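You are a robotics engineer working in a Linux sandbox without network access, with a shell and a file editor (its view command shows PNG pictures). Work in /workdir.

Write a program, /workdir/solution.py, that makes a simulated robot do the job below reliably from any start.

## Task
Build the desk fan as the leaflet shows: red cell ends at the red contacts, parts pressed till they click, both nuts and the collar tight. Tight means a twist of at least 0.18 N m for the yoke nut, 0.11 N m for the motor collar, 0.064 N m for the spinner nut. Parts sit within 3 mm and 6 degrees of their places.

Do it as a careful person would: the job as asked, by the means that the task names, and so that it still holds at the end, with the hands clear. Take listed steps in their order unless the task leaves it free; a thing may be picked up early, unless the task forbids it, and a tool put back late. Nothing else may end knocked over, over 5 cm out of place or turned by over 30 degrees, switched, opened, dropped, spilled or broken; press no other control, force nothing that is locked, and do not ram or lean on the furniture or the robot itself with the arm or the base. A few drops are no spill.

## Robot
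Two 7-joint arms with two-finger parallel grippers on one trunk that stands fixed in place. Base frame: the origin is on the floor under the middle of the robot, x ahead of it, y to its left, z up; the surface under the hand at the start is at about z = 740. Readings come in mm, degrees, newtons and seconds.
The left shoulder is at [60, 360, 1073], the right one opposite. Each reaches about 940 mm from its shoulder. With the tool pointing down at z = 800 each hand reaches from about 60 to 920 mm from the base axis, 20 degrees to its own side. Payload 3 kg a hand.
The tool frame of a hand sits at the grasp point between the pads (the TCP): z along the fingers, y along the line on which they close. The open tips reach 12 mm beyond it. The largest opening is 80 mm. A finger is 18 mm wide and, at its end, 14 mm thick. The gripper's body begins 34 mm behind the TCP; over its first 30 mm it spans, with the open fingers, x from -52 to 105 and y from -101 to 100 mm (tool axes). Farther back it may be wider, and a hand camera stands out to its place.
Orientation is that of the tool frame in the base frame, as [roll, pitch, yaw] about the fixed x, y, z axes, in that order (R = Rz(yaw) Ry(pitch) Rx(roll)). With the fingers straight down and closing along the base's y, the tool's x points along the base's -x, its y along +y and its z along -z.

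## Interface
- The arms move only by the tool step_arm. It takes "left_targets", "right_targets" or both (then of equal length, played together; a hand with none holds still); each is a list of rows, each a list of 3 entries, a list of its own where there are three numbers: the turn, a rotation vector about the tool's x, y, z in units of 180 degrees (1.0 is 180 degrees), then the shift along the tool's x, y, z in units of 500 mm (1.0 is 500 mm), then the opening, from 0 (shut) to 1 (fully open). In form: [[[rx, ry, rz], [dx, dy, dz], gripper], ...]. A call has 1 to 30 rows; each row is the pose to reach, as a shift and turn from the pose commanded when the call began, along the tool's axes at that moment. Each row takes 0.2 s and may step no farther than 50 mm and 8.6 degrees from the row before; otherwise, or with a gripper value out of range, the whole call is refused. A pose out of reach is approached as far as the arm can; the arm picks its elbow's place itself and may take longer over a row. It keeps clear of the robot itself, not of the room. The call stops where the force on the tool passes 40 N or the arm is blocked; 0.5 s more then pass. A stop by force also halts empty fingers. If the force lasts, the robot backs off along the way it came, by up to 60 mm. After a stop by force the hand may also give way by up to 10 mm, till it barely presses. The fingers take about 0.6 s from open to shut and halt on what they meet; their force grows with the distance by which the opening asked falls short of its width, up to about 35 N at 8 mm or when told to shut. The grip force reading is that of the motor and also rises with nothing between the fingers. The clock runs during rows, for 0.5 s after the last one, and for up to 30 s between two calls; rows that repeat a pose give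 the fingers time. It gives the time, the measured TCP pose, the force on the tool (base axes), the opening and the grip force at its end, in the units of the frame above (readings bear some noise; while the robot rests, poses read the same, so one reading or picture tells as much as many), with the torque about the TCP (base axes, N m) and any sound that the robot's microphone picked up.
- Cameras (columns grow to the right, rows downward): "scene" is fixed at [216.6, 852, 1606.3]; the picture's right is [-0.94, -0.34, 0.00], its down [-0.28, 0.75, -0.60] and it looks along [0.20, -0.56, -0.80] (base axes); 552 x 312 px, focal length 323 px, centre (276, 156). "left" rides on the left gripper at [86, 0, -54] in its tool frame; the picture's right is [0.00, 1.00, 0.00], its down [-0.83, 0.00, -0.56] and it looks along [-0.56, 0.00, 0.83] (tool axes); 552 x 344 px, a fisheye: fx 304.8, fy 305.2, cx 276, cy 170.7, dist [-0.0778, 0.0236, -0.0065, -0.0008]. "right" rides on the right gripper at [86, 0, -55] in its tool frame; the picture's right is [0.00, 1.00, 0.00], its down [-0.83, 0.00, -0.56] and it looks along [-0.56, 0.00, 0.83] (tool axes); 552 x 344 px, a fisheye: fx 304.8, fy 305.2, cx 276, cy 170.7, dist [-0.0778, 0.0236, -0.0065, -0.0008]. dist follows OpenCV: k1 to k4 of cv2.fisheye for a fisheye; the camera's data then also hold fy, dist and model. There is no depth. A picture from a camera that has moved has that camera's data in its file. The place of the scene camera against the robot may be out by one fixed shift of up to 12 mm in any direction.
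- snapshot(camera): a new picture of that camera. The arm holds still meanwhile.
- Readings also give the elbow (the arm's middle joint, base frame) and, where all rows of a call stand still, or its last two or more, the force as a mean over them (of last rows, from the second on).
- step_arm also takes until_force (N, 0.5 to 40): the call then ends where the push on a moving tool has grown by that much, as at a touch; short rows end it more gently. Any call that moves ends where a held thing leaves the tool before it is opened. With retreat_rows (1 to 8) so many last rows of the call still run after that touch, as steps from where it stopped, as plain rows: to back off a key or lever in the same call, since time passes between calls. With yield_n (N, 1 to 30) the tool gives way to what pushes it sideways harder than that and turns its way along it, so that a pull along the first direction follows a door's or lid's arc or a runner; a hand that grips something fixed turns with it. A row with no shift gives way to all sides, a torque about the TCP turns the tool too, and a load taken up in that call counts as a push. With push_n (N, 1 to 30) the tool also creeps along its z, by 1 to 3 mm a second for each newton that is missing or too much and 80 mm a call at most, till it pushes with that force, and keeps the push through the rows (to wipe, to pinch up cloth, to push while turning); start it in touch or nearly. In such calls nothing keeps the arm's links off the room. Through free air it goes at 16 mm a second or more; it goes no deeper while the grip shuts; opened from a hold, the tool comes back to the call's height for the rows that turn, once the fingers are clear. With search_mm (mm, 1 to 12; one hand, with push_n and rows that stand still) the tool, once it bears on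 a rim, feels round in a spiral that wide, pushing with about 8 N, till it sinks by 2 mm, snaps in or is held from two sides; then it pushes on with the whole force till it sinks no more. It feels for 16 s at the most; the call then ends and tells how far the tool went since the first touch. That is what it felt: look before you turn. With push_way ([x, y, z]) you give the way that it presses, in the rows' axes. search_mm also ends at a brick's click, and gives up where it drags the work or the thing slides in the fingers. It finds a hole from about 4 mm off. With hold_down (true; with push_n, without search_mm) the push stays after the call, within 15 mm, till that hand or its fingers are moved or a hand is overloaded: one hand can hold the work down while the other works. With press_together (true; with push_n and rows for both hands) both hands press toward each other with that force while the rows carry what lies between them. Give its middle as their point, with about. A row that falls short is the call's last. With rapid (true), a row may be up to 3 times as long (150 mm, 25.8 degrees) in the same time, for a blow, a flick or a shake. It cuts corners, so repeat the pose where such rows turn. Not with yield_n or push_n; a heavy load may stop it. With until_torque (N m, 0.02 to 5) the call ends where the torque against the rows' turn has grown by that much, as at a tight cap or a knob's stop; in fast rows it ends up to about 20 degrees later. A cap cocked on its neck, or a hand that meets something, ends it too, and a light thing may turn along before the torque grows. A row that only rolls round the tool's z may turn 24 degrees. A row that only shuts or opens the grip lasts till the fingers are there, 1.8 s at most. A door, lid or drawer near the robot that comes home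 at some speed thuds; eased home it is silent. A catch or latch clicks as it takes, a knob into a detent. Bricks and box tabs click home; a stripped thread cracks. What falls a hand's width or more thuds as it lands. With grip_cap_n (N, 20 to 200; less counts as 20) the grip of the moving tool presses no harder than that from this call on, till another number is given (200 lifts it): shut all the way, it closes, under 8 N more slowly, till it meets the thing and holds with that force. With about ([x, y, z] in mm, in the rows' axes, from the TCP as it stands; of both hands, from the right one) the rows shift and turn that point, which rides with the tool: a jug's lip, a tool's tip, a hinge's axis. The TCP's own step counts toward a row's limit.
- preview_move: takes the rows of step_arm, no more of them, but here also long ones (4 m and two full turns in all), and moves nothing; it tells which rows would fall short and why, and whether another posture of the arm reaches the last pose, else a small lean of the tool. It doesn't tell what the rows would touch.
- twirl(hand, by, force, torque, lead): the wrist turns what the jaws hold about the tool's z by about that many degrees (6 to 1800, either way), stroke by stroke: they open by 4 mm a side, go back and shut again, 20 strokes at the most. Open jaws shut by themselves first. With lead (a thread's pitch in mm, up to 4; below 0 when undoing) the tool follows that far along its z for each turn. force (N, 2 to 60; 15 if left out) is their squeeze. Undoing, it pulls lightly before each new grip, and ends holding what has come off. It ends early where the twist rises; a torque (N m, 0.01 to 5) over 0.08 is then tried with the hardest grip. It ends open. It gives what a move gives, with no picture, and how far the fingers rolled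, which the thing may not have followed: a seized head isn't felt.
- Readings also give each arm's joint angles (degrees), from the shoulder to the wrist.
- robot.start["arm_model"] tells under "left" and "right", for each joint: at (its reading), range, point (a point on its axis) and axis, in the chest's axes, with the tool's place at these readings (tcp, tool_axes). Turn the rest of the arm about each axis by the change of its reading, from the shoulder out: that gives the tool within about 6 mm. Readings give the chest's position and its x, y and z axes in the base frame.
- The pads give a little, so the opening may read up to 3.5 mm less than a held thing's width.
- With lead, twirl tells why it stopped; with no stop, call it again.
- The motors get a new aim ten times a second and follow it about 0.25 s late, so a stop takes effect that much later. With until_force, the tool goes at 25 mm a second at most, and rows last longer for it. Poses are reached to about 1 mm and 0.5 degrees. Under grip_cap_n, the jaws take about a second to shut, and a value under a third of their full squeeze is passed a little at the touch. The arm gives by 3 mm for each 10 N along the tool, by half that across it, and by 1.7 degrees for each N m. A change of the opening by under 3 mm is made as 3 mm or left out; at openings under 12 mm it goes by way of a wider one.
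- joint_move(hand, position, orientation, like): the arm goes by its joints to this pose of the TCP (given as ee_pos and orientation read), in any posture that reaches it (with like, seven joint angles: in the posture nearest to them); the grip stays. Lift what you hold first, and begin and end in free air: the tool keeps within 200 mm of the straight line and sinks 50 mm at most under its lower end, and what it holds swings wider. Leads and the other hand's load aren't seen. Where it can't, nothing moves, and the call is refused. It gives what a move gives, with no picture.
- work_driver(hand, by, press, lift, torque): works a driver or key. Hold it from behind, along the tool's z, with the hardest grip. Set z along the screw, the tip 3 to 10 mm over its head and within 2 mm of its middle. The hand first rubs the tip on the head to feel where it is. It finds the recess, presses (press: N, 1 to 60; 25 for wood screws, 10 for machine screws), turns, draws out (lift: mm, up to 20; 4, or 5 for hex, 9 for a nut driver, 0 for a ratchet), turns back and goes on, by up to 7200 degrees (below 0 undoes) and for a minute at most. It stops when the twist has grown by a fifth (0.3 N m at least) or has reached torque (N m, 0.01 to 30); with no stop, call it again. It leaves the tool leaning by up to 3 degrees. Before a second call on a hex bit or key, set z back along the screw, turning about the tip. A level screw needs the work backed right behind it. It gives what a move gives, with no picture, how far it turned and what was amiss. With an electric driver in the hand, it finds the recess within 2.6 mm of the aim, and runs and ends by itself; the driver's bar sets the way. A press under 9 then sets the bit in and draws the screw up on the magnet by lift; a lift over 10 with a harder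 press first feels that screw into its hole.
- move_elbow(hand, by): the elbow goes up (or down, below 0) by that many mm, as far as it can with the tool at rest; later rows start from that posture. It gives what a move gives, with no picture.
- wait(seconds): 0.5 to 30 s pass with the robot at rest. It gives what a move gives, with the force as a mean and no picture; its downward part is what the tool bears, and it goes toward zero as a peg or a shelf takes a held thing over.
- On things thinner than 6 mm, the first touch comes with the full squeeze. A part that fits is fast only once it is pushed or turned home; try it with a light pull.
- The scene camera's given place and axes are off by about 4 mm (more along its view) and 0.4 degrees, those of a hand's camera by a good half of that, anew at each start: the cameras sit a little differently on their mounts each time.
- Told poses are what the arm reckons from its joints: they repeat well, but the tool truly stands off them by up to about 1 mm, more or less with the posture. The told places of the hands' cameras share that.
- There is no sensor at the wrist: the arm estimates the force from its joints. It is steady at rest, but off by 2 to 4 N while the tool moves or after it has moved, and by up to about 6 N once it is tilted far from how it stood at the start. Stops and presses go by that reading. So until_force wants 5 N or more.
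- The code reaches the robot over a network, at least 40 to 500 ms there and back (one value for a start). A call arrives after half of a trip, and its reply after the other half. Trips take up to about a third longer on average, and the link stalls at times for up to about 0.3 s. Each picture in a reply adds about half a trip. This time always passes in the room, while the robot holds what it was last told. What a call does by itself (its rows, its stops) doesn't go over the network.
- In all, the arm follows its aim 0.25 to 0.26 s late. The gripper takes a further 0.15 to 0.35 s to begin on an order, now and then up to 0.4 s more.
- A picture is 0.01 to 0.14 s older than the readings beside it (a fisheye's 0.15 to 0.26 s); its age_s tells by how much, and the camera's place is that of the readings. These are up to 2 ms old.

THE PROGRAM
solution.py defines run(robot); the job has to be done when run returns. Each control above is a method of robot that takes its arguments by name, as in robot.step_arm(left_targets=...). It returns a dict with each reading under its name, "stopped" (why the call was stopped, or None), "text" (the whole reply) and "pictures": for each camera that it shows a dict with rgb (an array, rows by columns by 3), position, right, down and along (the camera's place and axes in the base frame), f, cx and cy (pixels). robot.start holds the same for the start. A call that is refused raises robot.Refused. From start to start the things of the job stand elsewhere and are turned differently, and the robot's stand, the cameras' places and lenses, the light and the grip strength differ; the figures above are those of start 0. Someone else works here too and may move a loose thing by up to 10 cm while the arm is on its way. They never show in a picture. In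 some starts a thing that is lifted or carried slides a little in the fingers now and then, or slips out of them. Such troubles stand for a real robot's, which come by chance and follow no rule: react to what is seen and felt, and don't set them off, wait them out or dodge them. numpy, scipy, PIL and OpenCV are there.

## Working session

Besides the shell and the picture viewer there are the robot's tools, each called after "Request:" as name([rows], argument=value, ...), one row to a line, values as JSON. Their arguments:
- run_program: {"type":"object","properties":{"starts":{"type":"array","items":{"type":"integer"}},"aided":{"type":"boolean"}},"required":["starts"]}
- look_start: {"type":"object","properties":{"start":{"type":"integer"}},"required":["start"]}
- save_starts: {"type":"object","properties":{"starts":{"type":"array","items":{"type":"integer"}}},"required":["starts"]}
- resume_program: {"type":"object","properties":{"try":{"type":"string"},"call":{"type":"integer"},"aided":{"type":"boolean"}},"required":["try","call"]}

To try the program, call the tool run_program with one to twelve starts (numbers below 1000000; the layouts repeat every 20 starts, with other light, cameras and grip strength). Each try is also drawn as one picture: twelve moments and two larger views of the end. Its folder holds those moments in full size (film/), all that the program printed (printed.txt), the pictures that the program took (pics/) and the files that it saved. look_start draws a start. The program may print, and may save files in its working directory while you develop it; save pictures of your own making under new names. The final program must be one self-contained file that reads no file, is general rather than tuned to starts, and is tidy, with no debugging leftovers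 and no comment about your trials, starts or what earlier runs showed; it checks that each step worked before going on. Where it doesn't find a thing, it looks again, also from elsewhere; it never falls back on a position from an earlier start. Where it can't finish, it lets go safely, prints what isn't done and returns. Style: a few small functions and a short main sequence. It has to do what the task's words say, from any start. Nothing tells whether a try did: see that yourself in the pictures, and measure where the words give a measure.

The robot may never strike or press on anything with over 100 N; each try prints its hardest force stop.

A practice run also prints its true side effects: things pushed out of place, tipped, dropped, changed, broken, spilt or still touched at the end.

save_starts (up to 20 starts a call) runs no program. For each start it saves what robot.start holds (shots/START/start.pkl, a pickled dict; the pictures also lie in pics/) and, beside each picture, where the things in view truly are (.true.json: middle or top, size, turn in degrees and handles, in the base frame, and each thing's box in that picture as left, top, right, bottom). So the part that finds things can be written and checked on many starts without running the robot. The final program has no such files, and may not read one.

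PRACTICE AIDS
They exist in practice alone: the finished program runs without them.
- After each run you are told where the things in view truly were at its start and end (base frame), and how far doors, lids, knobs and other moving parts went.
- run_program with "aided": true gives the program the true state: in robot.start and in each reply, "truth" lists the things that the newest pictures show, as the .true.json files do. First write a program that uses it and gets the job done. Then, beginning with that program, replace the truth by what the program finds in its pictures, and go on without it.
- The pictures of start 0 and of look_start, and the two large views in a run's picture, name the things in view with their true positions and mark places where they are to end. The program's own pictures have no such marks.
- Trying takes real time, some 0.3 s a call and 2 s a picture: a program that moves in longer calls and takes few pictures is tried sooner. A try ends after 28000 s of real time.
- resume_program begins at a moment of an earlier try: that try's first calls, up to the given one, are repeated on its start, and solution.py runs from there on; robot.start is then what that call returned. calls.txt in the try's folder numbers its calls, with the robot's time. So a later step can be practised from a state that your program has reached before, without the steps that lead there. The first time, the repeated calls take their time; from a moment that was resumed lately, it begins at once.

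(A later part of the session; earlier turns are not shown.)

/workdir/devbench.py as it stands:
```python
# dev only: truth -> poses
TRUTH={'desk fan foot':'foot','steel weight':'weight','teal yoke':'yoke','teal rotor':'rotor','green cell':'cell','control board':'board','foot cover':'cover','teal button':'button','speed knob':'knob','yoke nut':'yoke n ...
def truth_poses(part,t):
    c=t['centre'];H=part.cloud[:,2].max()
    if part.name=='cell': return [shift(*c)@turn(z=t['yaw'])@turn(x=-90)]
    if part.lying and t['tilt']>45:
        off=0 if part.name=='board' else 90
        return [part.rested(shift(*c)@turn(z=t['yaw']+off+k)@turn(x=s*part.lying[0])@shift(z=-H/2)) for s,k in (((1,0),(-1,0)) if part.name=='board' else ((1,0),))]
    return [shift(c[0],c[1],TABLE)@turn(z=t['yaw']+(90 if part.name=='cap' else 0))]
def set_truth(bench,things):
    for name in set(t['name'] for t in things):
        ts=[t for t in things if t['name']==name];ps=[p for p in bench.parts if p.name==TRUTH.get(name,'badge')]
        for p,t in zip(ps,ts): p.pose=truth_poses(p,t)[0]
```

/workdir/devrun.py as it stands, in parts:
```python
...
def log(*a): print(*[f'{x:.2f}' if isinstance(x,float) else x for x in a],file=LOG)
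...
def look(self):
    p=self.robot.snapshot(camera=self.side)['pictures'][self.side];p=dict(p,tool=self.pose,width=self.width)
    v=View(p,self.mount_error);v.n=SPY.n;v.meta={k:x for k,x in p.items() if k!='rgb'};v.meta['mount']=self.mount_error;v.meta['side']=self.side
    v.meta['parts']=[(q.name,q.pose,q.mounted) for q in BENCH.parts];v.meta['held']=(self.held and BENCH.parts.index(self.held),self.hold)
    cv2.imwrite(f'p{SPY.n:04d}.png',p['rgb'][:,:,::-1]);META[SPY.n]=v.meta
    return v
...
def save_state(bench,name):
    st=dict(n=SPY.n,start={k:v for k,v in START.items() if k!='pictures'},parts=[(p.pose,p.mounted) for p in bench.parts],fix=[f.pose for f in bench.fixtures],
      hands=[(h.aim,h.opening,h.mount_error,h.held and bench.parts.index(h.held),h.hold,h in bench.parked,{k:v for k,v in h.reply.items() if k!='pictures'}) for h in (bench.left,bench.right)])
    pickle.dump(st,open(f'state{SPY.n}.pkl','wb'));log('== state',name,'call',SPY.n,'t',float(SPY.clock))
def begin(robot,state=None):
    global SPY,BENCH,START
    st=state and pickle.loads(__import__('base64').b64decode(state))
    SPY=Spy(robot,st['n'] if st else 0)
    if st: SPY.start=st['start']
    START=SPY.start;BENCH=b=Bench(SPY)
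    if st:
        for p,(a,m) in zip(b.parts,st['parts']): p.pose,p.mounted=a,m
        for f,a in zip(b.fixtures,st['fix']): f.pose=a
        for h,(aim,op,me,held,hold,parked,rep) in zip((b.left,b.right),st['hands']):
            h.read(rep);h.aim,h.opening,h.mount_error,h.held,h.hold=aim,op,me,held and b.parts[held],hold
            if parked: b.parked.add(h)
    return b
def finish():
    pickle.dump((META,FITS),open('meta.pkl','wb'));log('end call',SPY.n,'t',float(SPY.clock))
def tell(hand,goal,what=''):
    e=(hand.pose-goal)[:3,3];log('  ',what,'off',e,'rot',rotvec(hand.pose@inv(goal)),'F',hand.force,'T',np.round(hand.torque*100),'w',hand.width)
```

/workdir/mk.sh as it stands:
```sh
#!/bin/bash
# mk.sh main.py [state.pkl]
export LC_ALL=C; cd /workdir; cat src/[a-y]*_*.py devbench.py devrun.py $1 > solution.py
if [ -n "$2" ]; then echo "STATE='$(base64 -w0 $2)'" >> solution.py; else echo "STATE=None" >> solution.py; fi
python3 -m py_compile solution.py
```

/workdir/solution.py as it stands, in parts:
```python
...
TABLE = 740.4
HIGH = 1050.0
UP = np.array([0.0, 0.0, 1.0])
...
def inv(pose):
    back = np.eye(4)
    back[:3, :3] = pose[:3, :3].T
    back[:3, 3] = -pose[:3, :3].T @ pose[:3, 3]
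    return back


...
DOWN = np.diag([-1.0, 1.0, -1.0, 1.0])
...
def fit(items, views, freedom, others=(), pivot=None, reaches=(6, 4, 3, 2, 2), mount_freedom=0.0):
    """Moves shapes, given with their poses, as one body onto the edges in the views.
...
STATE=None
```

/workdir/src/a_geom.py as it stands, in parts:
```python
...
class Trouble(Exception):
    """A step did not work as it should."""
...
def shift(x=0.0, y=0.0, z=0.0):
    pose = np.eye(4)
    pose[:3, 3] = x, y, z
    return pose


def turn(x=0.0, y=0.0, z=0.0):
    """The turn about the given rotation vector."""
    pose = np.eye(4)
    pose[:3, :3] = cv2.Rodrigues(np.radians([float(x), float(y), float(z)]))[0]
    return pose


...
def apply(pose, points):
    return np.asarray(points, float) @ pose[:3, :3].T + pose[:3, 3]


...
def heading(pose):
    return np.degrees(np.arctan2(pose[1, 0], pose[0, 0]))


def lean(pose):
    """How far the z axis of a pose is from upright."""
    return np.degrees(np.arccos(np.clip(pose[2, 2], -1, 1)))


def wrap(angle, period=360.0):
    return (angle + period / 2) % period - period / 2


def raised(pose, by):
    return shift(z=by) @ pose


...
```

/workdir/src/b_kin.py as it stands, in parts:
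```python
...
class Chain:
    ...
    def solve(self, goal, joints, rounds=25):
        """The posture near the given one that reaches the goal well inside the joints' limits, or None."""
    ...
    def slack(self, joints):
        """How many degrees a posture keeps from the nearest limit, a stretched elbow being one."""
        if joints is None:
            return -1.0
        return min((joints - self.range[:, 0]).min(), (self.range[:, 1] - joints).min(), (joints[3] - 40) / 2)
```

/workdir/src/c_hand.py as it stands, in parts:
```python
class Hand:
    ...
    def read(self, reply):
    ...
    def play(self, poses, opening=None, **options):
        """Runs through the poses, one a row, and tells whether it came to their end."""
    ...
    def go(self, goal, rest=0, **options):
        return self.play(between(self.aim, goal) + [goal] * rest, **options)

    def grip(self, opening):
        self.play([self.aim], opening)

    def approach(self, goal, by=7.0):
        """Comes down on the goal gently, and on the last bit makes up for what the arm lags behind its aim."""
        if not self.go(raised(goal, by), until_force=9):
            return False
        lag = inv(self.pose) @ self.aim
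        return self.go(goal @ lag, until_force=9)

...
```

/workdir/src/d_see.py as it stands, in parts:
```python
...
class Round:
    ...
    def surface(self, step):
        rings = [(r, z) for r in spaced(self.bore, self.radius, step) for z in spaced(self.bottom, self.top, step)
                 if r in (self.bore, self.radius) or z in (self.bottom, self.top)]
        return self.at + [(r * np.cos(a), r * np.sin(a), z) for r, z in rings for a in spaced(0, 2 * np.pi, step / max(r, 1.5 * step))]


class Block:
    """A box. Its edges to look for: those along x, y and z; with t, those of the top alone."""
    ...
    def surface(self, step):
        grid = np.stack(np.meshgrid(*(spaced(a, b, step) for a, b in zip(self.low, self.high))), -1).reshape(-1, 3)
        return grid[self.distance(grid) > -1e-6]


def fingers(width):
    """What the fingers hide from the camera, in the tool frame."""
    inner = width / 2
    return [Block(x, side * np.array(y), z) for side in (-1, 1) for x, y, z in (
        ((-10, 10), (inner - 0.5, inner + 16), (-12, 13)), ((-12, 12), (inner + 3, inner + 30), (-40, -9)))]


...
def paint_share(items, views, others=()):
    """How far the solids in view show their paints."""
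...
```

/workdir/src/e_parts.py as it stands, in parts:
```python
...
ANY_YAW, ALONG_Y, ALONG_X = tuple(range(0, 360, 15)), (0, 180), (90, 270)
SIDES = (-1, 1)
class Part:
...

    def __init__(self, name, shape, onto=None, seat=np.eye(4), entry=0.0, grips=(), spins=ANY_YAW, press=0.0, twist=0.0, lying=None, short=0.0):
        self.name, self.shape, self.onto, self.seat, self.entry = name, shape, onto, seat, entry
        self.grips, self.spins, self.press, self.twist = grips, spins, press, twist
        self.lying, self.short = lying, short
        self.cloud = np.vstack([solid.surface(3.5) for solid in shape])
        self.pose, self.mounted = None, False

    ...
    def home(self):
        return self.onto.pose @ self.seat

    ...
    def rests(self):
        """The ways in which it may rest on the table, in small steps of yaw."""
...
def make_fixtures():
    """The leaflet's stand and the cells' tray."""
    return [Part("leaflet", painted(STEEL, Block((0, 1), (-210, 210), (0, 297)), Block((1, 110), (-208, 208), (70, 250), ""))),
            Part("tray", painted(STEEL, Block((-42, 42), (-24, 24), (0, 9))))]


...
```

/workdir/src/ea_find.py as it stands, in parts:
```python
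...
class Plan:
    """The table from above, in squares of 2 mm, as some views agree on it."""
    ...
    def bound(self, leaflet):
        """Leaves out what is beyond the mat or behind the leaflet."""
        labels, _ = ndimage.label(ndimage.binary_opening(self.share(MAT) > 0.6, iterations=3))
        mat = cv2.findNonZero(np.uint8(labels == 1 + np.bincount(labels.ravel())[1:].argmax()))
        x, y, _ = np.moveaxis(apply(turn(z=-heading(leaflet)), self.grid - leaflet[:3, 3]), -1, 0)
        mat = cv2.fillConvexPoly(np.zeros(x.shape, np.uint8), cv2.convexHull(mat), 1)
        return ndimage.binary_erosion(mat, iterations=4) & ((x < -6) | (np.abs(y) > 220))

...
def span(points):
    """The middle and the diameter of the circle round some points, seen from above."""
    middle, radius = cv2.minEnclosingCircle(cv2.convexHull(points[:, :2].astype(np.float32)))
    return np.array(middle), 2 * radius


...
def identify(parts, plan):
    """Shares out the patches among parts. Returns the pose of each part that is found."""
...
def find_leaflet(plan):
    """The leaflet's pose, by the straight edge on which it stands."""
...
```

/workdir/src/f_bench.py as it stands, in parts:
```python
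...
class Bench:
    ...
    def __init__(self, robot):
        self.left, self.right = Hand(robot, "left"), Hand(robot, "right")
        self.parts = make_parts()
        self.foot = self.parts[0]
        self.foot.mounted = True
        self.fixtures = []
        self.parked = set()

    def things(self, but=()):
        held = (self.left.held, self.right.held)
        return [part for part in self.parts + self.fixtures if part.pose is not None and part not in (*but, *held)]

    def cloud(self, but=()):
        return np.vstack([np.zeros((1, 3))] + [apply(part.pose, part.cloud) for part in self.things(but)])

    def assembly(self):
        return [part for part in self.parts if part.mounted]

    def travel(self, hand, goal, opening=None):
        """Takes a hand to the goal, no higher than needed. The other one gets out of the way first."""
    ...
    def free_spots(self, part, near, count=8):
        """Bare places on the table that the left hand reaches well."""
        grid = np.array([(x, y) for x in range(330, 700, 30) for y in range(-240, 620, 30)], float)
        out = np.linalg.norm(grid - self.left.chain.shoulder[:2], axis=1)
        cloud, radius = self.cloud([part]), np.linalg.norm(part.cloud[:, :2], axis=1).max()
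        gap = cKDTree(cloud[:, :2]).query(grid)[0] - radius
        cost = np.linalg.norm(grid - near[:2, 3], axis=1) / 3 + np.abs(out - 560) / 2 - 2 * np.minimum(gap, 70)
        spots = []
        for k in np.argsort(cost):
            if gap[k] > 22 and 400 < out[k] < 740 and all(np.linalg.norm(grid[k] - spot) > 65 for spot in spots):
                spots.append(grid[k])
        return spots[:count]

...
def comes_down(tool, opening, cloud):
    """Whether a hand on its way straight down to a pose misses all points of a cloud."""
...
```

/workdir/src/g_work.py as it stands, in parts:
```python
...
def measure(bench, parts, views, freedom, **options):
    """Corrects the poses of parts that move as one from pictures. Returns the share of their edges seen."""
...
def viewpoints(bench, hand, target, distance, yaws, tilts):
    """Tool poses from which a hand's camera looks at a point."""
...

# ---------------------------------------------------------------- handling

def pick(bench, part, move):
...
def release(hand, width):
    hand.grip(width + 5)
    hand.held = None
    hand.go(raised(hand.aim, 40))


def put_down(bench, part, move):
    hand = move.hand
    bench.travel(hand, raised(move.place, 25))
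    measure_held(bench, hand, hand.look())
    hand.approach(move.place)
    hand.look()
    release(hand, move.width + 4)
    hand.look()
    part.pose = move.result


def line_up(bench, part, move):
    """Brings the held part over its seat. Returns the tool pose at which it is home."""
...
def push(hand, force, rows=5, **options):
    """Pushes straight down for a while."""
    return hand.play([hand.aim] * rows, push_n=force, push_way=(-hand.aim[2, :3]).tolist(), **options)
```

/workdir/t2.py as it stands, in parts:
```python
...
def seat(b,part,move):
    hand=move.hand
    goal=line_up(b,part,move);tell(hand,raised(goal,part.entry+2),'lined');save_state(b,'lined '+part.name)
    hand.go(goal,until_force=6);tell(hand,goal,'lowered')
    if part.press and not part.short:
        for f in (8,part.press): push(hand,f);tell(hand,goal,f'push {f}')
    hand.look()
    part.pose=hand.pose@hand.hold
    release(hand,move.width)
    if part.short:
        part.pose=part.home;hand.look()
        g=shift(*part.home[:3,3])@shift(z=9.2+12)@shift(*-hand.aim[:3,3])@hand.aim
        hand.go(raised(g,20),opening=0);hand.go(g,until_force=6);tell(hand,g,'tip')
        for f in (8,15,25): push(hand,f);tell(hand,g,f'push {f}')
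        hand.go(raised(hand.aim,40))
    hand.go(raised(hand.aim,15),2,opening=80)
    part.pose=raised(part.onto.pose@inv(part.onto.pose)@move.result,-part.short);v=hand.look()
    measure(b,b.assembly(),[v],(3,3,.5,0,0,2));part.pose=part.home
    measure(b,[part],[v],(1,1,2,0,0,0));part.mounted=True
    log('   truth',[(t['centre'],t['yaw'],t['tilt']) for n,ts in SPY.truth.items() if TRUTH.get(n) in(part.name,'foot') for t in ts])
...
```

```bash
cd /workdir
python3 - <<'E'
s=open('/workdir/src/e_parts.py').read()
s=s.replace("self.cloud = np.vstack([solid.surface(3.5) for solid in shape])","self.cloud = np.vstack([solid.surface(grain) for solid in shape])")
s=s.replace("lying=None, short=0.0):","lying=None, short=0.0, grain=3.5):")
s=s.replace('''Block((1, 110), (-208, 208), (70, 250), ""))),''','''Block((1, 110), (-208, 208), (70, 250), "")), grain=12),''')
s=s.replace("Block((-42, 42), (-24, 24), (0, 9))","Block((-42, 42), (-24, 24), (0, 9), \"\")")
open('/workdir/src/e_parts.py','w').write(s)
s=open('/workdir/src/f_bench.py').read()
s=s.replace("        self.fixtures = []\n","        self.leaflet, self.tray = self.fixtures = make_fixtures()\n        self.spots = None\n")
s=s.replace("        grid = np.array([(x, y) for x in range(330, 700, 30) for y in range(-240, 620, 30)], float)\n","        grid = self.spots\n")
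s=s.replace("        cloud, radius = self.cloud([part]),","        cloud, radius = self.cloud([part]),")
open('/workdir/src/f_bench.py','w').write(s)
s=open('/workdir/src/g_work.py').read()
a=s.index('# ---------------------------------------------------------------- handling')
s=s[:a]+'''def look_round(bench, hand, target, distance, yaws):
    """Pictures of a point from several sides."""
    views = []
    for tool in viewpoints(bench, hand, target, distance, np.array(yaws) * -hand.chain.sense, (10, 25, -10, 40)):
        bench.travel(hand, tool, 80)
        views.append(hand.look())
    return views


def survey(bench):
    """Looks over the whole table and finds all loose things."""
    views = []
    for hand, rows in ((bench.right, (-260, 0)), (bench.left, (250, 520))):
        for y, way in zip(rows, (1, -1)):
            for x, tilt in ((370, 30), (520, 25), (670, 18))[::way]:
                bench.travel(hand, shift(x, y, HIGH) @ turn(y=tilt) @ DOWN, 80)
                views.append(hand.look())
    plan = Plan(views)
    bench.leaflet.pose = find_leaflet(plan)
    plan.area = plan.bound(bench.leaflet.pose)
    bench.spots = plan.grid[::12, ::12][ndimage.binary_erosion(plan.area, iterations=30)[::12, ::12]][:, :2]
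    for part, pose in identify(bench.parts, plan).items():
        part.pose = pose
    cells = [part.pose for part in bench.parts if part.name == "cell"]
    bench.tray.pose = shift(*(cells[0] + cells[1])[:2, 3] / 2, TABLE) @ turn(z=heading(cells[0]))


def calibrate(bench, hand, part):
    """Finds how a hand's camera sits on its mount, from a part seen from all sides and from the fingers."""
    views = look_round(bench, hand, part.pose[:3, 3] + 15 * UP, 190, (0, 90, -90, 170))
    freedom = (5, 5, 0.5, 0, 0, 4 * (part.spins != ANY_YAW))
    measure(bench, [part], views, freedom, reaches=(12, 8, 6))
    measure(bench, [part], views, freedom, mount_freedom=(2.5, 2.5, 2.5, 0.3, 0.3, 0.3), reaches=(8, 6, 4, 3, 2, 2))
    hand.mount_error = inv(views[0].told) @ views[0].pose


def inspect(bench, part):
    """Looks closely at a part that may lie in several ways, to tell which one it is."""
    middle = span(apply(part.pose, part.cloud))[0]
    hand = bench.left if middle[1] > 0 else bench.right
    views = look_round(bench, hand, np.r_[middle, TABLE + 8], 150, (0, 100, -100))
    starts = [shift(*(middle - span(apply(rest, part.cloud))[0])) @ rest for rest in part.rests()
              if abs(wrap(heading(rest) - heading(part.pose), 180)) < 12]
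    scores = []
    for start in starts:
        motion, edges = fit([(part.shape, start)], views, (5, 5, 0.4, 0, 0, 6), reaches=(12, 8, 5, 3, 2))
        scores.append((edges * paint_share([(part.shape, motion @ start)], views), motion @ start))
    log('  inspect', part.name, len(views), [(round(s, 2), round(heading(p)), round(lean(p))) for s, p in scores])
    part.pose = max(scores, key=lambda entry: entry[0])[1]


'''+s[a:]
s=s.replace("    hand.approach(move.place)\n    hand.look()\n    release(hand, move.width + 4)\n    hand.look()\n    part.pose = move.result","    hand.approach(move.place)\n    release(hand, move.width + 4)\n    part.pose = move.result\n    hand.go(raised(hand.aim, 15), 2, opening=80)\n    measure(bench, [part], [hand.look()], (5, 5, 0.4, 0, 0, 5), reaches=(10, 6, 4, 3, 2))")
open('/workdir/src/g_work.py','w').write(s)
s=open('/workdir/devrun.py').read()
s=s.replace("fix=[f.pose for f in bench.fixtures],","fix=[f.pose for f in bench.fixtures],spots=bench.spots,")
s=s.replace("        for f,a in zip(b.fixtures,st['fix']): f.pose=a\n","        for f,a in zip(b.fixtures,st['fix']): f.pose=a\n        b.spots=st['spots']\n")
s+='''
def truth(*names):
    log('   truth',[(TRUTH.get(n,n),t['centre'],t['yaw'],t['tilt']) for n,ts in SPY.truth.items() if TRUTH.get(n,'badge') in names for t in ts])
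'''
open('/workdir/devrun.py','w').write(s)
E
cat > t4.py <<'E'
def fetch(b,part):
    if part.lying: inspect(b,part)
    for _ in range(4):
        t=time.time();move=next(m for d in range(3) for m in [b.plan(part,part.pose,d)] if m)
        log(part.name,move.hand.side,'tilt',round(np.degrees(np.arcsin(move.pick[2,0]))),round(np.degrees(np.arcsin(move.place[2,0]))),move.home,'plan',time.time()-t,move.place[:3,3])
        pick(b,part,move);log('   width',move.hand.width)
        if move.home: return move
        put_down(b,part,move);truth(part.name)
def seat(b,part,move):
    hand=move.hand
    goal=line_up(b,part,move);tell(hand,raised(goal,part.entry+2),'lined');save_state(b,'lined '+part.name)
    if part.twist: raise Trouble('screw')
    hand.go(raised(goal,0 if part.short else -4),until_force=6);tell(hand,goal,'lowered')
    if part.press and not part.short:
        for f in (8,15,22,30):
            push(hand,f);tell(hand,goal,f'push {f}')
            if hand.reply.get('heard'): break
    hand.look()
    part.pose=hand.pose@hand.hold
    release(hand,move.width)
    if part.short:
        part.pose=part.home
        g=shift(*part.home[:3,3])@shift(z=9.2+12)@shift(*-hand.aim[:3,3])@hand.aim
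        hand.go(raised(g,20),opening=0);hand.go(g,until_force=6);tell(hand,g,'tip')
        for f in (18,): push(hand,f);tell(hand,g,f'push {f}')
        hand.go(raised(hand.aim,40))
    hand.go(raised(hand.aim,15),2,opening=80)
    part.pose=raised(part.onto.pose@inv(part.onto.pose)@move.result,-part.short);v=hand.look()
    measure(b,b.assembly(),[v],(3,3,.5,0,0,2));part.pose=part.onto.pose@part.seat@turn(z=round(heading(inv(part.home)@part.pose)/15)*15);keep=part.pose
    measure(b,[part],[v],(1,1,2,0,0,0));part.mounted=True;part.pose=keep
    truth(part.name,'foot');log('   mine',b.foot.pose[:3,3],heading(b.foot.pose))
def run(robot):
    b=begin(robot,STATE)
    try:
        if not STATE:
            survey(b);log([p.name for p in b.parts if p.pose is None])
            calibrate(b,b.right,b.parts[-2]);calibrate(b,b.left,b.foot)
        for part in b.parts[1:]:
            if part.mounted: continue
            save_state(b,'before '+part.name)
            seat(b,part,fetch(b,part))
        save_state(b,'done')
    except Exception: log(traceback.format_exc())
    finish()
E
./mk.sh t4.py
```

```text
(no output)
```

Request:
run_program(starts=[25,29,33], aided=true)

```text
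start 25: the program ran to its end; ended at 144 s after 61 calls; force stops 0; side effects: desk board is still touched; picture: runs/015_start25/film.png
truly, at the start (base frame, mm): desk fan foot middle [624.0, 113.0, 769.0], turned -109.0 degrees; steel weight middle [419.0, 497.0, 750.0], turned -123.0 degrees; teal yoke middle [562.0, 504.0, 789.0], turned 49.0 degrees; teal rotor middle [494.0, -66.0, 752.0], turned -92.0 degrees; green cell middle [428.0, 212.0, 754.0], turned -107.0 degrees; green cell middle [415.0, 170.0, 754.0], turned -107.0 degrees; control board middle [492.0, 107.0, 746.0], turned -174.0 degrees; foot cover middle [470.0, 335.0, 755.0], turned -90.0 degrees; teal button middle [382.0, 49.0, 745.0], turned 148.0 degrees; speed knob middle [458.0, 35.0, 746.0], turned -92.0 degrees; yoke nut middle [511.0, -230.0, 749.0], turned 92.0 degrees; fan drum middle [635.0, 307.0, 774.0], turned -91.0 degrees; pivot cap middle [681.0, -259.0, 747.0], turned 138.0 degrees; pivot cap middle [594.0, -255.0, 747.0], turned -142.0 degrees; fan motor middle [659.0, -340.0, 756.0], turned -96.0 degrees; motor collar middle [591.0, -186.0, 750.0], turned -100.0 degrees
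truly, at the end (base frame, mm): desk fan foot middle [624.0, 113.0, 769.0], turned -109.0 degrees; steel weight middle [419.0, 497.0, 750.0], turned -123.0 degrees; teal yoke middle [562.0, 504.0, 789.0], turned 49.0 degrees; teal rotor middle [494.0, -66.0, 752.0], turned -92.0 degrees; green cell middle [428.0, 212.0, 754.0], turned -107.0 degrees; green cell middle [415.0, 170.0, 754.0], turned -107.0 degrees; control board middle [492.0, 107.0, 1040.0], turned -174.0 degrees; foot cover middle [470.0, 335.0, 755.0], turned -90.0 degrees; teal button middle [382.0, 49.0, 745.0], turned 148.0 degrees; speed knob middle [458.0, 35.0, 746.0], turned -92.0 degrees; yoke nut middle [511.0, -230.0, 749.0], turned 92.0 degrees; fan drum middle [635.0, 307.0, 774.0], turned -91.0 degrees; pivot cap middle [681.0, -259.0, 747.0], turned 138.0 degrees; pivot cap middle [594.0, -255.0, 747.0], turned -142.0 degrees; fan motor middle [659.0, -340.0, 756.0], turned -96.0 degrees; motor collar middle [591.0, -186.0, 750.0], turned -100.0 degrees

start 29: the program ran to its end; ended at 406 s after 236 calls; force stops 0; side effects: desk nut is still touched; picture: runs/015_start29/film.png
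truly, at the start (base frame, mm): desk fan foot middle [517.0, 248.0, 769.0], turned 174.0 degrees; steel weight middle [355.0, 576.0, 750.0], turned -66.0 degrees; teal yoke middle [419.0, 659.0, 789.0], turned 177.0 degrees; teal rotor middle [386.0, 34.0, 752.0], turned -90.0 degrees; green cell middle [344.0, 326.0, 754.0], turned -91.0 degrees; green cell middle [343.0, 282.0, 754.0], turned -91.0 degrees; control board middle [310.0, 194.0, 746.0], turned 32.0 degrees; foot cover middle [377.0, 448.0, 755.0], turned -101.0 degrees; teal button middle [431.0, 138.0, 745.0], turned 74.0 degrees; speed knob middle [364.0, -174.0, 746.0], turned -61.0 degrees; yoke nut middle [398.0, -109.0, 749.0], turned -88.0 degrees; fan drum middle [569.0, 441.0, 774.0], turned -89.0 degrees; pivot cap middle [663.0, -26.0, 747.0], turned 158.0 degrees; pivot cap middle [380.0, 200.0, 747.0], turned 7.0 degrees; fan motor middle [549.0, -206.0, 756.0], turned 62.0 degrees; motor collar middle [597.0, -100.0, 750.0], turned -124.0 degrees
truly, at the end (base frame, mm): desk fan foot middle [516.0, 250.0, 769.0], turned 176.0 degrees; teal yoke middle [516.0, 250.0, 819.0], turned 174.0 degrees; teal rotor middle [386.0, 34.0, 752.0], turned -90.0 degrees; control board middle [520.0, 294.0, 764.0], turned 176.0 degrees; foot cover middle [516.0, 250.0, 767.0], turned 175.0 degrees; teal button middle [431.0, 157.0, 745.0], turned 176.0 degrees; speed knob middle [501.0, 295.0, 777.0], turned 114.0 degrees; yoke nut middle [517.0, 250.0, 809.0], turned 161.0 degrees; fan drum middle [569.0, 441.0, 774.0], turned -89.0 degrees; pivot cap middle [663.0, -26.0, 747.0], turned 158.0 degrees; pivot cap middle [380.0, 200.0, 747.0], turned 7.0 degrees; fan motor middle [549.0, -206.0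, 756.0], turned 62.0 degrees; motor collar middle [597.0, -100.0, 750.0], turned -124.0 degrees; spinner nut middle [286.0, -88.0, 746.0], turned -92.0 degrees; fan guard middle [556.0, 37.0, 752.0], turned -2.0 degrees; hub cap middle [287.0, 50.0, 746.0], turned 67.0 degrees

start 33: the program ran to its end; ended at 460 s after 237 calls; force stops 1, the hardest at 40 N; side effects: desk nut is still touched; picture: runs/015_start33/film.png
truly, at the start (base frame, mm): desk fan foot middle [594.0, 274.0, 769.0], turned -99.0 degrees; steel weight middle [577.0, 727.0, 750.0], turned 133.0 degrees; teal yoke middle [558.0, 639.0, 789.0], turned 9.0 degrees; teal rotor middle [428.0, 85.0, 752.0], turned -90.0 degrees; green cell middle [359.0, 294.0, 754.0], turned -95.0 degrees; green cell middle [355.0, 251.0, 754.0], turned -95.0 degrees; control board middle [335.0, 152.0, 746.0], turned -76.0 degrees; foot cover middle [390.0, 507.0, 755.0], turned -94.0 degrees; teal button middle [485.0, 244.0, 745.0], turned -95.0 degrees; speed knob middle [397.0, -95.0, 746.0], turned 14.0 degrees; yoke nut middle [478.0, -89.0, 749.0], turned -147.0 degrees; fan drum middle [590.0, 479.0, 774.0], turned -98.0 degrees; pivot cap middle [421.0, -23.0, 747.0], turned 94.0 degrees; pivot cap middle [406.0, -188.0, 747.0], turned 86.0 degrees; fan motor middle [675.0, -86.0, 756.0], turned 21.0 degrees; motor collar middle [562.0, -109.0, 750.0], turned 87.0 degrees
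truly, at the end (base frame, mm): desk fan foot middle [588.0, 275.0, 769.0], turned -101.0 degrees; teal yoke middle [559.0, 641.0, 789.0], turned 7.0 degrees; teal rotor middle [428.0, 85.0, 752.0], turned -90.0 degrees; foot cover middle [588.0, 275.0, 767.0], turned -101.0 degrees; teal button middle [548.0, 302.0, 776.0], turned 164.0 degrees; speed knob middle [542.0, 264.0, 777.0], turned -89.0 degrees; yoke nut middle [588.0, 274.0, 808.0], turned 143.0 degrees; fan drum middle [590.0, 479.0, 774.0], turned -98.0 degrees; pivot cap middle [421.0, -23.0, 747.0], turned 94.0 degrees; pivot cap middle [406.0, -188.0, 747.0], turned 86.0 degrees; fan motor middle [675.0, -86.0, 756.0], turned 21.0 degrees; motor collar middle [562.0, -109.0, 750.0], turned 87.0 degrees; spinner nut middle [340.0, -26.0, 746.0], turned -83.0 degrees; fan guard middle [601.0, 55.0, 752.0], turned -125.0 degrees; hub cap middle [751.0, -115.0, 746.0], turned -113.0 degrees; cell cradle middle [358.0, 274.0, 744.0], turned -95.0 degrees
```

```bash
cd /workdir; tail -12 runs/015_start25/log.txt | cut -c1-250; echo; sed 's/ moved / /; s/share //; s/\[ */[/g; s/  */ /g' runs/015_start29/log.txt | cut -c1-200
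```

```text
    self.read(self.robot.joint_move(hand=self.side, position=over[:3, 3].tolist(), orientation=angles.tolist(), like=joints.tolist()))
              ~~~~~~~~~~~~~~~~~~~~~^^^^^^^^^^^^^^^^^^^^^^^^^^^^^^^^^^^^^^^^^^^^^^^^^^^^^^^^^^^^^^^^^^^^^^^^^^^^^^^^^^^^^^^^^^^^^^^^^^
  File "solution.py", line 1055, in f
    rep=getattr(s.r,k)(**kw);s.n+=1;s.note(rep);s.clock=rep.get('clock',s.clock)
           ~~~~~~~~~~~~^^
Refused: it found no way there; nothing moved

end call 60 t 144.00

[]
 fit 29 guard 1 0.39 [-0.8 1.1 -2.6] [-0. 0. -0.]
 fit 29 guard 1 0.45 [0.4 -0. -1.2] [-0. 0. -0.]
 fit 39 foot 1 0.32 [-0.2 -0.9 -0.5] [-0. -0. 0.]
 fit 39 foot 1 0.88 [-0.1 -0.2 -2.3] [-0. -0. -1.]
== state before board call 45 t 113.60
 inspect board 3 [(np.float64(0.25), 32, 0), (np.float64(0.15), -148, 0), (np.float64(0.06), 32, 101), (np.float64(0.65), 32, 101), (np.float64(0.32), -148, 101), (np.float64(0.03), -148, 101)]
board left tilt 45 -32 False plan 0.14 [633.8 163.4 758. ]
 fit 57 board 1 0.87 [-0. 0.2 -0.1] [-0. -0. -0.]
 width 52.80
 fit 64 board 1 0.76 [0. -0. 1.2] [0.1 3.6 -0.1]
 fit 70 board 1 0.77 [0.5 1.2 -0.4] [-0. -0. -0.2]
 truth [('board', [634.0, 159.0, 753.0], 2.0, 0)]
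board left tilt 0 0 True plan 0.01 [521.5 291.6 768.1]
 fit 72 board 1 0.70 [0.2 -0.3 -0.3] [0. -0. 0.6]
 width 49.00
 fit 79 board 1 0.76 [0.3 -0.1 0.6] [0.1 1. 0.1]
 fit 79 foot 1 0.77 [0.2 -0.3 0.3] [0. 0. 0.3]
 lined off [-0.8 -0.5 -0. ] rot [0.2 0.2 0.3] F [-1.8 0.5 0.8] T [-17. -35. 19.] w 48.80
== state lined board call 81 t 176.40
 # 82 step_arm {'stopped': 'row 1 (left hand): touch'}
 lowered off [0.2 -0.2 2.3] rot [0.1 0.2 0.3] F [-1.4 -0.5 2.1] T [-14. -28. 16.] w 48.80
 push 8 off [0.4 -0.2 1.9] rot [0. 0.1 0.3] F [-2. 0.3 7.7] T [-23. -15. 15.] w 48.80
 # 84 step_arm {'heard': 'snap'}
 push 15 off [-0.1 -0. 0.7] rot [0. 0. 0.3] F [-4.9 2. 15.9] T [-23. -20. 8.] w 48.80
 fit 89 foot 1 0.77 [-0.3 0.4 -0.2] [0. -0. -0.7]
 fit 89 board 1 0.68 [-0.2 0.1 -0.2] [0. -0. 0.]
 truth [('foot', [517.0, 248.0, 769.0], 174.0, 0), ('board', [521.0, 292.0, 764.0], 175.0, 0)]
 mine [516.9 247.7 741. ] 173.77
== state before cell call 89 t 186.20
cell left tilt 30 30 True plan 0.05 [551.2 239.9 776.2]
 fit 91 cell 1 0.97 [-0.5 -1.9 0.3] [-0. 0. 0.]
 width 64.00
 fit 98 cell 1 0.96 [-0.7 -0.4 0.2] [0.1 -0. -0.1]
 fit 98 foot 2 0.78 [-0.2 0. -0.2] [-0. -0. 0.8]
 lined off [0.1 -0. -0. ] rot [0.1 -0. 0. ] F [0.2 0.9 0.8] T [-15. -34. 22.] w 64.00
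== state lined cell call 100 t 202.50
 lowered off [0.3 -0.3 0.4] rot [0. -0.1 0. ] F [-0.2 1.2 2.3] T [-17. -50. 28.] w 64.00
 # 106 step_arm {'stopped': 'row 1 (left hand): touch'}
 tip off [1.1 0.3 9.3] rot [0.2 0.2 0.1] F [-1.4 1.1 0.2] T [-12. -49. 20.] w 0.00
 # 107 step_arm {'heard': 'snap'}
 push 18 off [4.1 -0.2 1.7] rot [-0.1 -0.3 0.1] F [2. 0.8 14.7] T [-25. -41. 25.] w 0.00
 fit 110 foot 2 0.80 [-0.4 1.2 0.2] [0. -0. 1.2]
 fit 110 cell 1 0.74 [0.3 -0. -0.9] [0. -0. -0.]
 truth [('cell', [550.0, 243.0, 755.0], 176.0, 23), ('cell', [343.0, 282.0, 754.0], -92.0, 8), ('foot', [516.0, 250.0, 769.0], 176.0, 0)]
 mine [516.3 248.9 740.9] 175.82
== state before cell call 110 t 213.10
cell left tilt 15 15 True plan 0.01 [481.1 247.5 775.2]
 fit 112 cell 1 0.98 [-0.7 -1.6 0.2] [-0. 0. -0.1]
 width 64.00
 fit 119 cell 1 0.92 [-0.9 0.2 -0.1] [0.1 -0.4 -0.2]
 fit 119 foot 3 0.82 [-0.2 0.5 -0. ] [-0. -0. -0.]
 lined off [-0. 0.4 -0.2] rot [-0.1 0.1 0.2] F [-0.6 -0.8 -1.5] T [-11. -26. 8.] w 64.00
== state lined cell call 121 t 230.30
 # 122 step_arm {'stopped': 'row 1 (left hand): touch'}
 lowered off [-0.4 -0.3 0.2] rot [-0.1 0.1 0.2] F [-0.9 1.4 0.7] T [-8. -13. -1.] w 64.00
 # 127 step_arm {'stopped': 'row 1 (left hand): touch'}
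 tip off [0.3 0.3 6.8] rot [-0.2 0. -0.1] F [-0.7 2.2 -0.6] T [-27. -2. -3.] w 0.00
 # 128 step_arm {'heard': 'snap'}
 push 18 off [-0.2 0.1 1.5] rot [-0.1 -0.2 -0. ] F [-4.5 1. 19.4] T [9. -9. 15.] w 0.00
 fit 131 foot 3 0.88 [0.2 0.2 -0.1] [-0. 0. -0.]
 fit 131 cell 1 0.76 [-0.8 0.1 -0.3] [0. -0. 0.]
 truth [('cell', [550.0, 243.0, 755.0], 176.0, 23), ('cell', [481.0, 248.0, 755.0], 176.0, 14), ('foot', [516.0, 250.0, 769.0], 176.0, 0)]
 mine [516.3 249.6 740.8] 175.79
== state before weight call 131 t 241.30
weight left tilt 0 0 True plan 0.02 [516.3 249.6 769. ]
 fit 133 weight 1 0.70 [-2. -1.3 -0.1] [-0. -0. 0.]
 width 36.00
 fit 140 weight 1 0.69 [-0.4 0.1 1. ] [-0. -0.5 -0. ]
 fit 140 foot 4 0.81 [-0.2 -0.2 0.1] [-0. -0. -0.1]
 lined off [-0.4 0.1 -0.2] rot [-0.1 -0.1 0. ] F [-1. 0.2 -1.6] T [-15. -21. 13.] w 36.00
== state lined weight call 142 t 262.40
 # 143 step_arm {'stopped': 'row 2 (left hand): touch'}
 lowered off [-0. -0.1 0.5] rot [-0.1 -0.1 0. ] F [0.4 1.3 -1.5] T [-24. -8. 8.] w 35.80
 fit 148 foot 4 0.79 [0.1 0. 0.1] [-0. -0. 0.]
 fit 148 weight 1 0.74 [-0.2 0.3 0.3] [-0. 0. 0.]
 truth [('weight', [515.0, 250.0, 756.0], 113.0, 0), ('foot', [516.0, 250.0, 769.0], 176.0, 0)]
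 mine [516.2 249.5 740.9] 175.69
== state before cover call 148 t 269.70
cover left tilt 0 0 True plan 0.01 [516.2 249.5 781.7]
 fit 150 cover 1 0.85 [-0.9 -0.9 -0.6] [0. -0. 0.6]
 width 27.20
 fit 157 cover 1 0.70 [0.3 -0. -0.3] [-0.1 -0.1 -0.1]
 fit 157 foot 5 0.92 [-0.1 -0.1 -0.1] [-0. 0. -0.]
 lined off [0.4 0.1 -0.2] rot [0. 0. -0.3] F [0.2 0.2 -0.8] T [13. -10. 14.] w 27.20
== state lined cover call 159 t 288.90
 # 160 step_arm {'stopped': 'row 1 (left hand): touch'}
 lowered off [0.2 -0.1 2.4] rot [-0.1 0. -0.2] F [-0.5 0.4 0.9] T [-7. -29. 14.] w 27.20
 push 8 off [0.4 -0.2 2.2] rot [-0.3 -0.1 -0.3] F [-2.5 1.5 8.3] T [-22. -10. 15.] w 27.20
 push 15 off [0.5 -0.2 2.1] rot [-0.2 -0.1 -0.3] F [-4.4 2.1 13.6] T [-19. -5. 15.] w 27.20
 # 163 step_arm {'heard': 'snap'}
 push 22 off [0. -0.1 1.1] rot [-0.2 -0.1 -0.3] F [-6.6 2.6 17.7] T [-12. -8. 34.] w 27.20
 fit 168 foot 5 0.75 [-0.1 0. 0.1] [0. -0. 0.6]
 fit 168 cover 1 0.74 [-0. -0.1 0.6] [-0. -0. -0.]
 truth [('foot', [516.0, 250.0, 769.0], 176.0, 0), ('cover', [516.0, 250.0, 767.0], 175.0, 0)]
 mine [516. 249.3 740.9] 176.33
== state before button call 168 t 301.20
button left tilt 0 0 True plan 0.02 [537.8 292.2 783.6]
 fit 170 button 1 0.08 [2.8 -3.8 0. ] [0. -0. -0.]
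 width 0.00
 fit 177 button 1 0.00 [-0. 0. -0.] [-0. -0. 0.]
 fit 177 foot 6 0.74 [0.4 0.4 0.8] [0. 0. -0.1]
 lined off [-0. -0.2 -0.1] rot [-0.1 -0. -0. ] F [-1.5 0.6 0.4] T [-9. -31. 18.] w 0.00
== state lined button call 179 t 319.60
 # 180 step_arm {'stopped': 'row 1 (left hand): touch'}
 lowered off [0.3 -0.3 4.3] rot [-0.1 -0. -0. ] F [-0.1 0.8 0.3] T [-16. -1. 21.] w 0.00
 push 8 off [0.3 -0.3 4.1] rot [-0.1 -0.1 -0. ] F [-2.7 1.4 7.4] T [-14. 1. 20.] w 0.00
 push 15 off [0.4 -0.3 4. ] rot [-0.1 -0.1 -0. ] F [-5.2 2. 14.9] T [-13. 5. 18.] w 0.00
 push 22 off [0.6 -0.3 3.9] rot [-0.2 -0.2 0.1] F [-8.2 2.6 22.7] T [-14. 8. 19.] w 0.00
 push 30 off [0.7 -0.4 3.8] rot [-0.2 -0.2 0.1] F [-10.4 3. 30.2] T [-15. 10. 16.] w 0.00
 fit 189 foot 6 0.83 [0.1 -0.5 -0.2] [0. 0. -1.]
 fit 189 button 1 0.28 [0.2 0.2 0.5] [-0. 0. -0.]
 truth [('foot', [516.0, 250.0, 769.0], 176.0, 0), ('button', [431.0, 157.0, 745.0], 176.0, 0)]
 mine [516.5 249.3 741.5] 175.26
== state before knob call 189 t 332.30
knob left tilt 0 0 True plan 0.02 [501.2 294.9 784.2]
 fit 191 knob 1 0.68 [-0.9 5.6 -0.1] [0. -0. 0.]
 width 19.80
 fit 198 knob 1 0.76 [0.2 -0.1 0. ] [-0. -1. 0.]
 fit 198 foot 7 0.65 [0.1 0. 0. ] [0. -0. 0.1]
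 lined off [-0.2 0.3 -0.4] rot [-0.2 -0.1 -0.1] F [-0.8 1.4 -0.3] T [-25. -31. 16.] w 19.80
== state lined knob call 200 t 355.10
 # 201 step_arm {'stopped': 'row 1 (left hand): touch'}
 lowered off [-0.6 -0.2 5.8] rot [-0.2 -0.1 -0.1] F [-0.7 -0.2 0.3] T [-12. -12. 12.] w 19.80
 push 8 off [-0.3 -0.7 2.9] rot [-0.2 -0.4 -0.1] F [-1.3 -1.2 7.2] T [-6. -5. 7.] w 19.80
 # 203 step_arm {'heard': 'snap'}
 push 15 off [-0.6 -0.6 1.6] rot [-0.2 -0.4 -0.1] F [-4.2 -0.2 13.9] T [-2. -2. 17.] w 19.80
 fit 208 foot 7 0.71 [0.2 0.1 -0.3] [0. -0. -0.8]
 fit 208 knob 1 0.92 [-0.9 -0.4 0.5] [0. -0. -0.]
 truth [('foot', [516.0, 250.0, 769.0], 176.0, 0), ('knob', [501.0, 295.0, 777.0], 114.0, 0)]
 mine [516.8 249.4 741.2] 174.53
== state before yoke call 208 t 364.60
yoke left tilt 0 0 True plan 0.01 [435.2 257.2 835.3]
 fit 210 yoke 1 0.76 [-1.4 -2.9 -0.8] [0. 0. -0.2]
 width 23.50
 fit 217 yoke 1 0.84 [-1.2 -0.3 1.3] [0. 0.4 -0. ]
 fit 217 foot 8 0.76 [-0.2 -0.3 0.4] [0. 0. 0.2]
 lined off [-1. -0.1 0.2] rot [-0. 0.1 -0.1] F [-0.9 -0.2 -1.2] T [9. -4. 22.] w 23.80
== state lined yoke call 219 t 381.00
 # 220 step_arm {'stopped': 'row 1 (left hand): touch'}
 lowered off [-0.1 -0.1 2.5] rot [-0. 0. -0.1] F [-0.2 0.7 0.2] T [-4. -16. 13.] w 23.80
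 fit 225 foot 8 0.75 [-0.1 -0.2 0.5] [0. -0. 0.9]
 fit 225 yoke 1 0.66 [0.7 2.3 0.8] [-0. 0. -0.]
 truth [('foot', [516.0, 250.0, 769.0], 176.0, 0), ('yoke', [516.0, 250.0, 819.0], 174.0, 0)]
 mine [516.6 248.9 742.1] 175.59
== state before yoke nut call 225 t 386.90
yoke nut left tilt 0 0 True plan 0.03 [516.6 248.9 799.3]
 fit 227 yoke nut 1 0.64 [-2.4 2.6 -0.1] [0. -0. -0.]
 width 39.00
 fit 234 yoke nut 1 0.67 [-0.7 0.4 1.1] [0.1 -0.9 -0. ]
 fit 234 foot 9 0.56 [-0.7 0.5 -0.3] [-0. -0. -1.2]
 lined off [0.5 0.2 0. ] rot [-0. -0.3 -0.3] F [-0.4 0.1 0.2] T [0. -21. 17.] w 39.00
== state lined yoke nut call 236 t 405.70
Traceback (most recent call last):
 File "solution.py", line 1154, in run
 seat(b,part,fetch(b,part))
 ~~~~^^^^^^^^^^^^^^^^^^^^^^
 File "solution.py", line 1125, in seat
 if part.twist: raise Trouble('screw')
 ^^^^^^^^^^^^^^^^^^^^^^
<run_path>.Trouble: screw

end call 236 t 405.70
```

```bash
cd /workdir; cat > lg.sh <<'E'
#!/bin/bash
# lg.sh run_start [grep pattern]
sed 's/ moved / /; s/share //; s/\[ */[/g; s/  */ /g; s/np.float64//g; s/-0\. /0 /g; s/-0\.\]/0]/g; s/ T \[[^]]*\]//; s/step_arm //; s/(left hand)//' runs/$(printf %03d $((10#${1%_*})))_start${1#*_}/log.txt | cut -c1-220 | grep -E "${2:-.}"
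E
chmod +x lg.sh; ./lg.sh 15_33 'tilt|truth|mine|stopped.*(40|force|left the)|snap|inspect|width' | head -70; ./lg.sh 15_33 | head -6; ./lg.sh 15_33 | grep -A14 'before yoke call'; ./lg.sh 15_25 | head -12
```

```text
 inspect board 3 [((0.09), 104, 0), ((0.21), -76, 0), ((0.26), 104, 101), ((0.02), 104, 101), ((0.06), -76, 101), ((0.64), -76, 101)]
board left tilt 45 -32 False plan 0.23 [495.9 -11.6 758.1]
 width 52.80
 truth [('board', [494.0, -11.0, 753.0], -104.0, 0)]
board left tilt 0 0 True plan 0.01 [551. 280.9 767.6]
 width 49.00
 # 81 {'heard': 'snap'}
 truth [('board', [550.0, 281.0, 764.0], -99.0, 0), ('foot', [594.0, 274.0, 769.0], -99.0, 0)]
 mine [594.6 273.8 740.8] -99.55
cell left tilt 0 0 True plan 0.01 [604.4 307.7 773.2]
 width 64.30
 # 104 {'heard': 'snap'}
 truth [('cell', [359.0, 294.0, 754.0], -95.0, 8), ('cell', [604.0, 308.0, 755.0], -99.0, 11), ('foot', [594.0, 274.0, 769.0], -100.0, 0)]
 mine [594.6 273.8 740.2] -99.26
cell left tilt 15 15 True plan 0.02 [593. 238.7 774.5]
 width 64.30
 # 125 {'heard': 'snap'}
 truth [('cell', [593.0, 239.0, 755.0], -99.0, 40), ('cell', [604.0, 308.0, 755.0], -99.0, 11), ('foot', [595.0, 274.0, 769.0], -99.0, 0)]
 mine [595.3 273.9 740.3] -99.14
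weight left tilt 0 0 True plan 0.02 [595.3 273.9 768.5]
 width 36.50
 truth [('weight', [595.0, 274.0, 756.0], 34.0, 0), ('foot', [595.0, 274.0, 769.0], -99.0, 0)]
 mine [595. 273.8 739.9] -99.11
cover left tilt 0 0 True plan 0.01 [595. 273.8 780.7]
 width 27.20
 # 161 {'heard': 'snap'}
 truth [('cover', [595.0, 274.0, 767.0], -99.0, 0), ('foot', [595.0, 274.0, 769.0], -99.0, 0)]
 mine [596.1 274.1 740. ] -98.12
button left tilt 0 0 True plan 0.02 [555. 299.1 782.7]
 width 12.20
 # 178 {'stopped': 'row 1 : touch', 'heard': 'snap'}
 truth [('button', [553.0, 302.0, 776.0], 165.0, 0), ('foot', [593.0, 275.0, 769.0], -100.0, 0)]
 mine [593.7 275.1 741.1] -99.92
knob left tilt 0 0 True plan 0.02 [546.9 264. 783.8]
 width 19.80
 # 199 {'stopped': 'row 1 : touch', 'heard': 'snap'}
 truth [('foot', [588.0, 275.0, 769.0], -101.0, 0), ('knob', [542.0, 264.0, 777.0], -89.0, 0)]
 mine [591.9 275.3 741.3] -97.94
yoke left tilt 0 0 True plan 0.01 [580.5 194.1 835.4]
 # 213 {'stopped': 'row 1 : the force on the tool passed its limit at 40 N (the readings are from after the stop)'}
 width 0.00
 truth [('yoke', [559.0, 641.0, 789.0], 7.0, 0), ('foot', [588.0, 275.0, 769.0], -101.0, 0)]
 mine [589.2 275.1 741.4] -100.69
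yoke nut left tilt 0 0 True plan 0.03 [589.2 275.1 798.6]
 width 40.00
[]
 fit 29 guard 1 0.69 [-0.8 0.8 -3.6] [0. 0 0.]
 fit 29 guard 1 0.82 [0 0 -0.1] [0. 0 0.]
 fit 39 foot 1 0.46 [-0.4 0.8 1.2] [0. 0 -0.7]
 fit 39 foot 1 0.85 [0. 0 -0.9] [0 0 0.6]
== state before board call 45 t 123.30
== state before yoke call 208 t 404.70
yoke left tilt 0 0 True plan 0.01 [580.5 194.1 835.4]
 fit 212 yoke 1 0.34 [-1.7 0.6 -0.1] [0 0. 0.3]
 # 213 {'stopped': 'row 1 : the force on the tool passed its limit at 40 N (the readings are from after the stop)'}
 # 214 {'stopped': 'row 1 : touch'}
 width 0.00
 fit 218 yoke 1 0.26 [-0.4 -0.2 -0.2] [0. 0.8 0. ]
 fit 218 foot 8 0.76 [-2.7 -0.1 0. ] [0 0. -3.2]
 lined off [-0.1 0.5 0.6] rot [-0.2 -0.3 0.1] F [-1.9 0.1 1.2] w 0.00
== state lined yoke call 220 t 429.30
 lowered off [-0.7 -1.3 -5.4] rot [0.3 -0.2 0.1] F [-1.2 0.1 1.6] w 0.00
 fit 226 foot 8 0.81 [0. -0.2 0.1] [0. 0. 0.4]
 fit 226 yoke 1 0.24 [-0.6 1.1 1.2] [0 0 0.]
 truth [('yoke', [559.0, 641.0, 789.0], 7.0, 0), ('foot', [588.0, 275.0, 769.0], -101.0, 0)]
 mine [589.2 275.1 741.4] -100.69
[]
 fit 29 guard 1 0.30 [1.6 1.4 -4.8] [0. 0. 0.]
 fit 29 guard 1 0.88 [1.2 -2.4 2.8] [0. 0 0.]
 fit 39 foot 1 0.29 [1.2 1.4 6.1] [0 0 -1.2]
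 fit 39 foot 1 0.85 [0 -1.4 -3.8] [0. 0 0.9]
== state before board call 45 t 109.40
 inspect board 3 [((0.12), 6, 0), ((0.12), 6, 0), ((0.21), -174, 0), ((0.21), -174, 0), ((0.29), 6, 101), ((0.02), -4, 101), ((0.3), 6, 101), ((0.02), 19, 101), ((0.03), 175, 101), ((0.65), -174, 101), ((0.04), -161, 101
board left tilt 45 -32 False plan 0.23 [493.5 105.2 758.1]
 fit 54 board 1 0.86 [-0.5 0 -0.2] [0. 0. -0.1]
 width 52.60
Traceback (most recent call last):
 File "solution.py", line 1154, in run
```

```bash
cd /workdir; python3 - <<'E'
s=open('t4.py').read()
s=s.replace('''def seat(b,part,move):
    hand=move.hand
    goal=line_up(b,part,move);tell(hand,raised(goal,part.entry+2),'lined');save_state(b,'lined '+part.name)
    if part.twist: raise Trouble('screw')
''','''def spun(tool,centre,angle): return shift(*centre)@turn(z=angle)@shift(*-centre)@tool
def window(b,hand,part,tool,opening):
    cloud=b.cloud([part]);c=part.home[:3,3];ends=[]
    for s in SIDES:
        a=0;j=hand.joints
        while a<80:
            t=spun(tool,c,s*(a+2));j=hand.chain.solve(t,j)
            if hand.chain.slack(j)<5 or not comes_down(t,opening,cloud): break
            a+=2
        ends.append(s*a)
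    return ends
def screw(b,part,hand,goal,width):
    lo,hi=window(b,hand,part,goal,width+10);log('window',lo,hi)
    c=part.home[:3,3]
    hand.go(spun(hand.aim,c,hi))
    hand.go(raised(hand.aim,-25),until_force=5);tell(hand,goal,'touch');hand.look();truth(part.name)
    for k in range(NS):
        start=hand.aim;n=int(np.ceil((hi-lo)/8))
        hand.play([spun(start,c,(lo-hi)*(i+1)/n) for i in range(n)],push_n=7,push_way=(-hand.aim[2,:3]).tolist(),until_torque=UT)
        a=heading(hand.pose@inv(start));log('  stroke',k,round(a),'z',(hand.pose-goal)[:3,3],'F',hand.force,'Tz',hand.torque[2],'w',hand.width)
        if k%4==3: hand.look();truth(part.name,'foot')
        if hand.reply['stopped']: save_state(b,'stopped')
        hand.grip(width+8)
        hand.go(shift(0,0,hand.aim[2,3]-start[2,3])@spun(goal,c,hi)@shift() if 0 else raised(spun(goal,c,hi),hand.aim[2,3]-goal[2,3]))
        hand.grip(0)
NS=24;UT=.15
def seat(b,part,move):
    hand=move.hand
    goal=line_up(b,part,move);tell(hand,raised(goal,part.entry+2),'lined');save_state(b,'lined '+part.name)
    if part.twist: screw(b,part,hand,goal,move.width);raise Trouble('screw')
''')
s=s.replace('''        for part in b.parts[1:]:''','''        if b.left.held:
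            part=b.left.held;screw(b,part,b.left,raised(b.left.aim,-part.entry-2),40);raise Trouble('x')
        for part in b.parts[1:]:''')
open('t4.py','w').write(s)
E
./mk.sh t4.py runs/015_start29/state236.pkl
```

```text
(no output)
```

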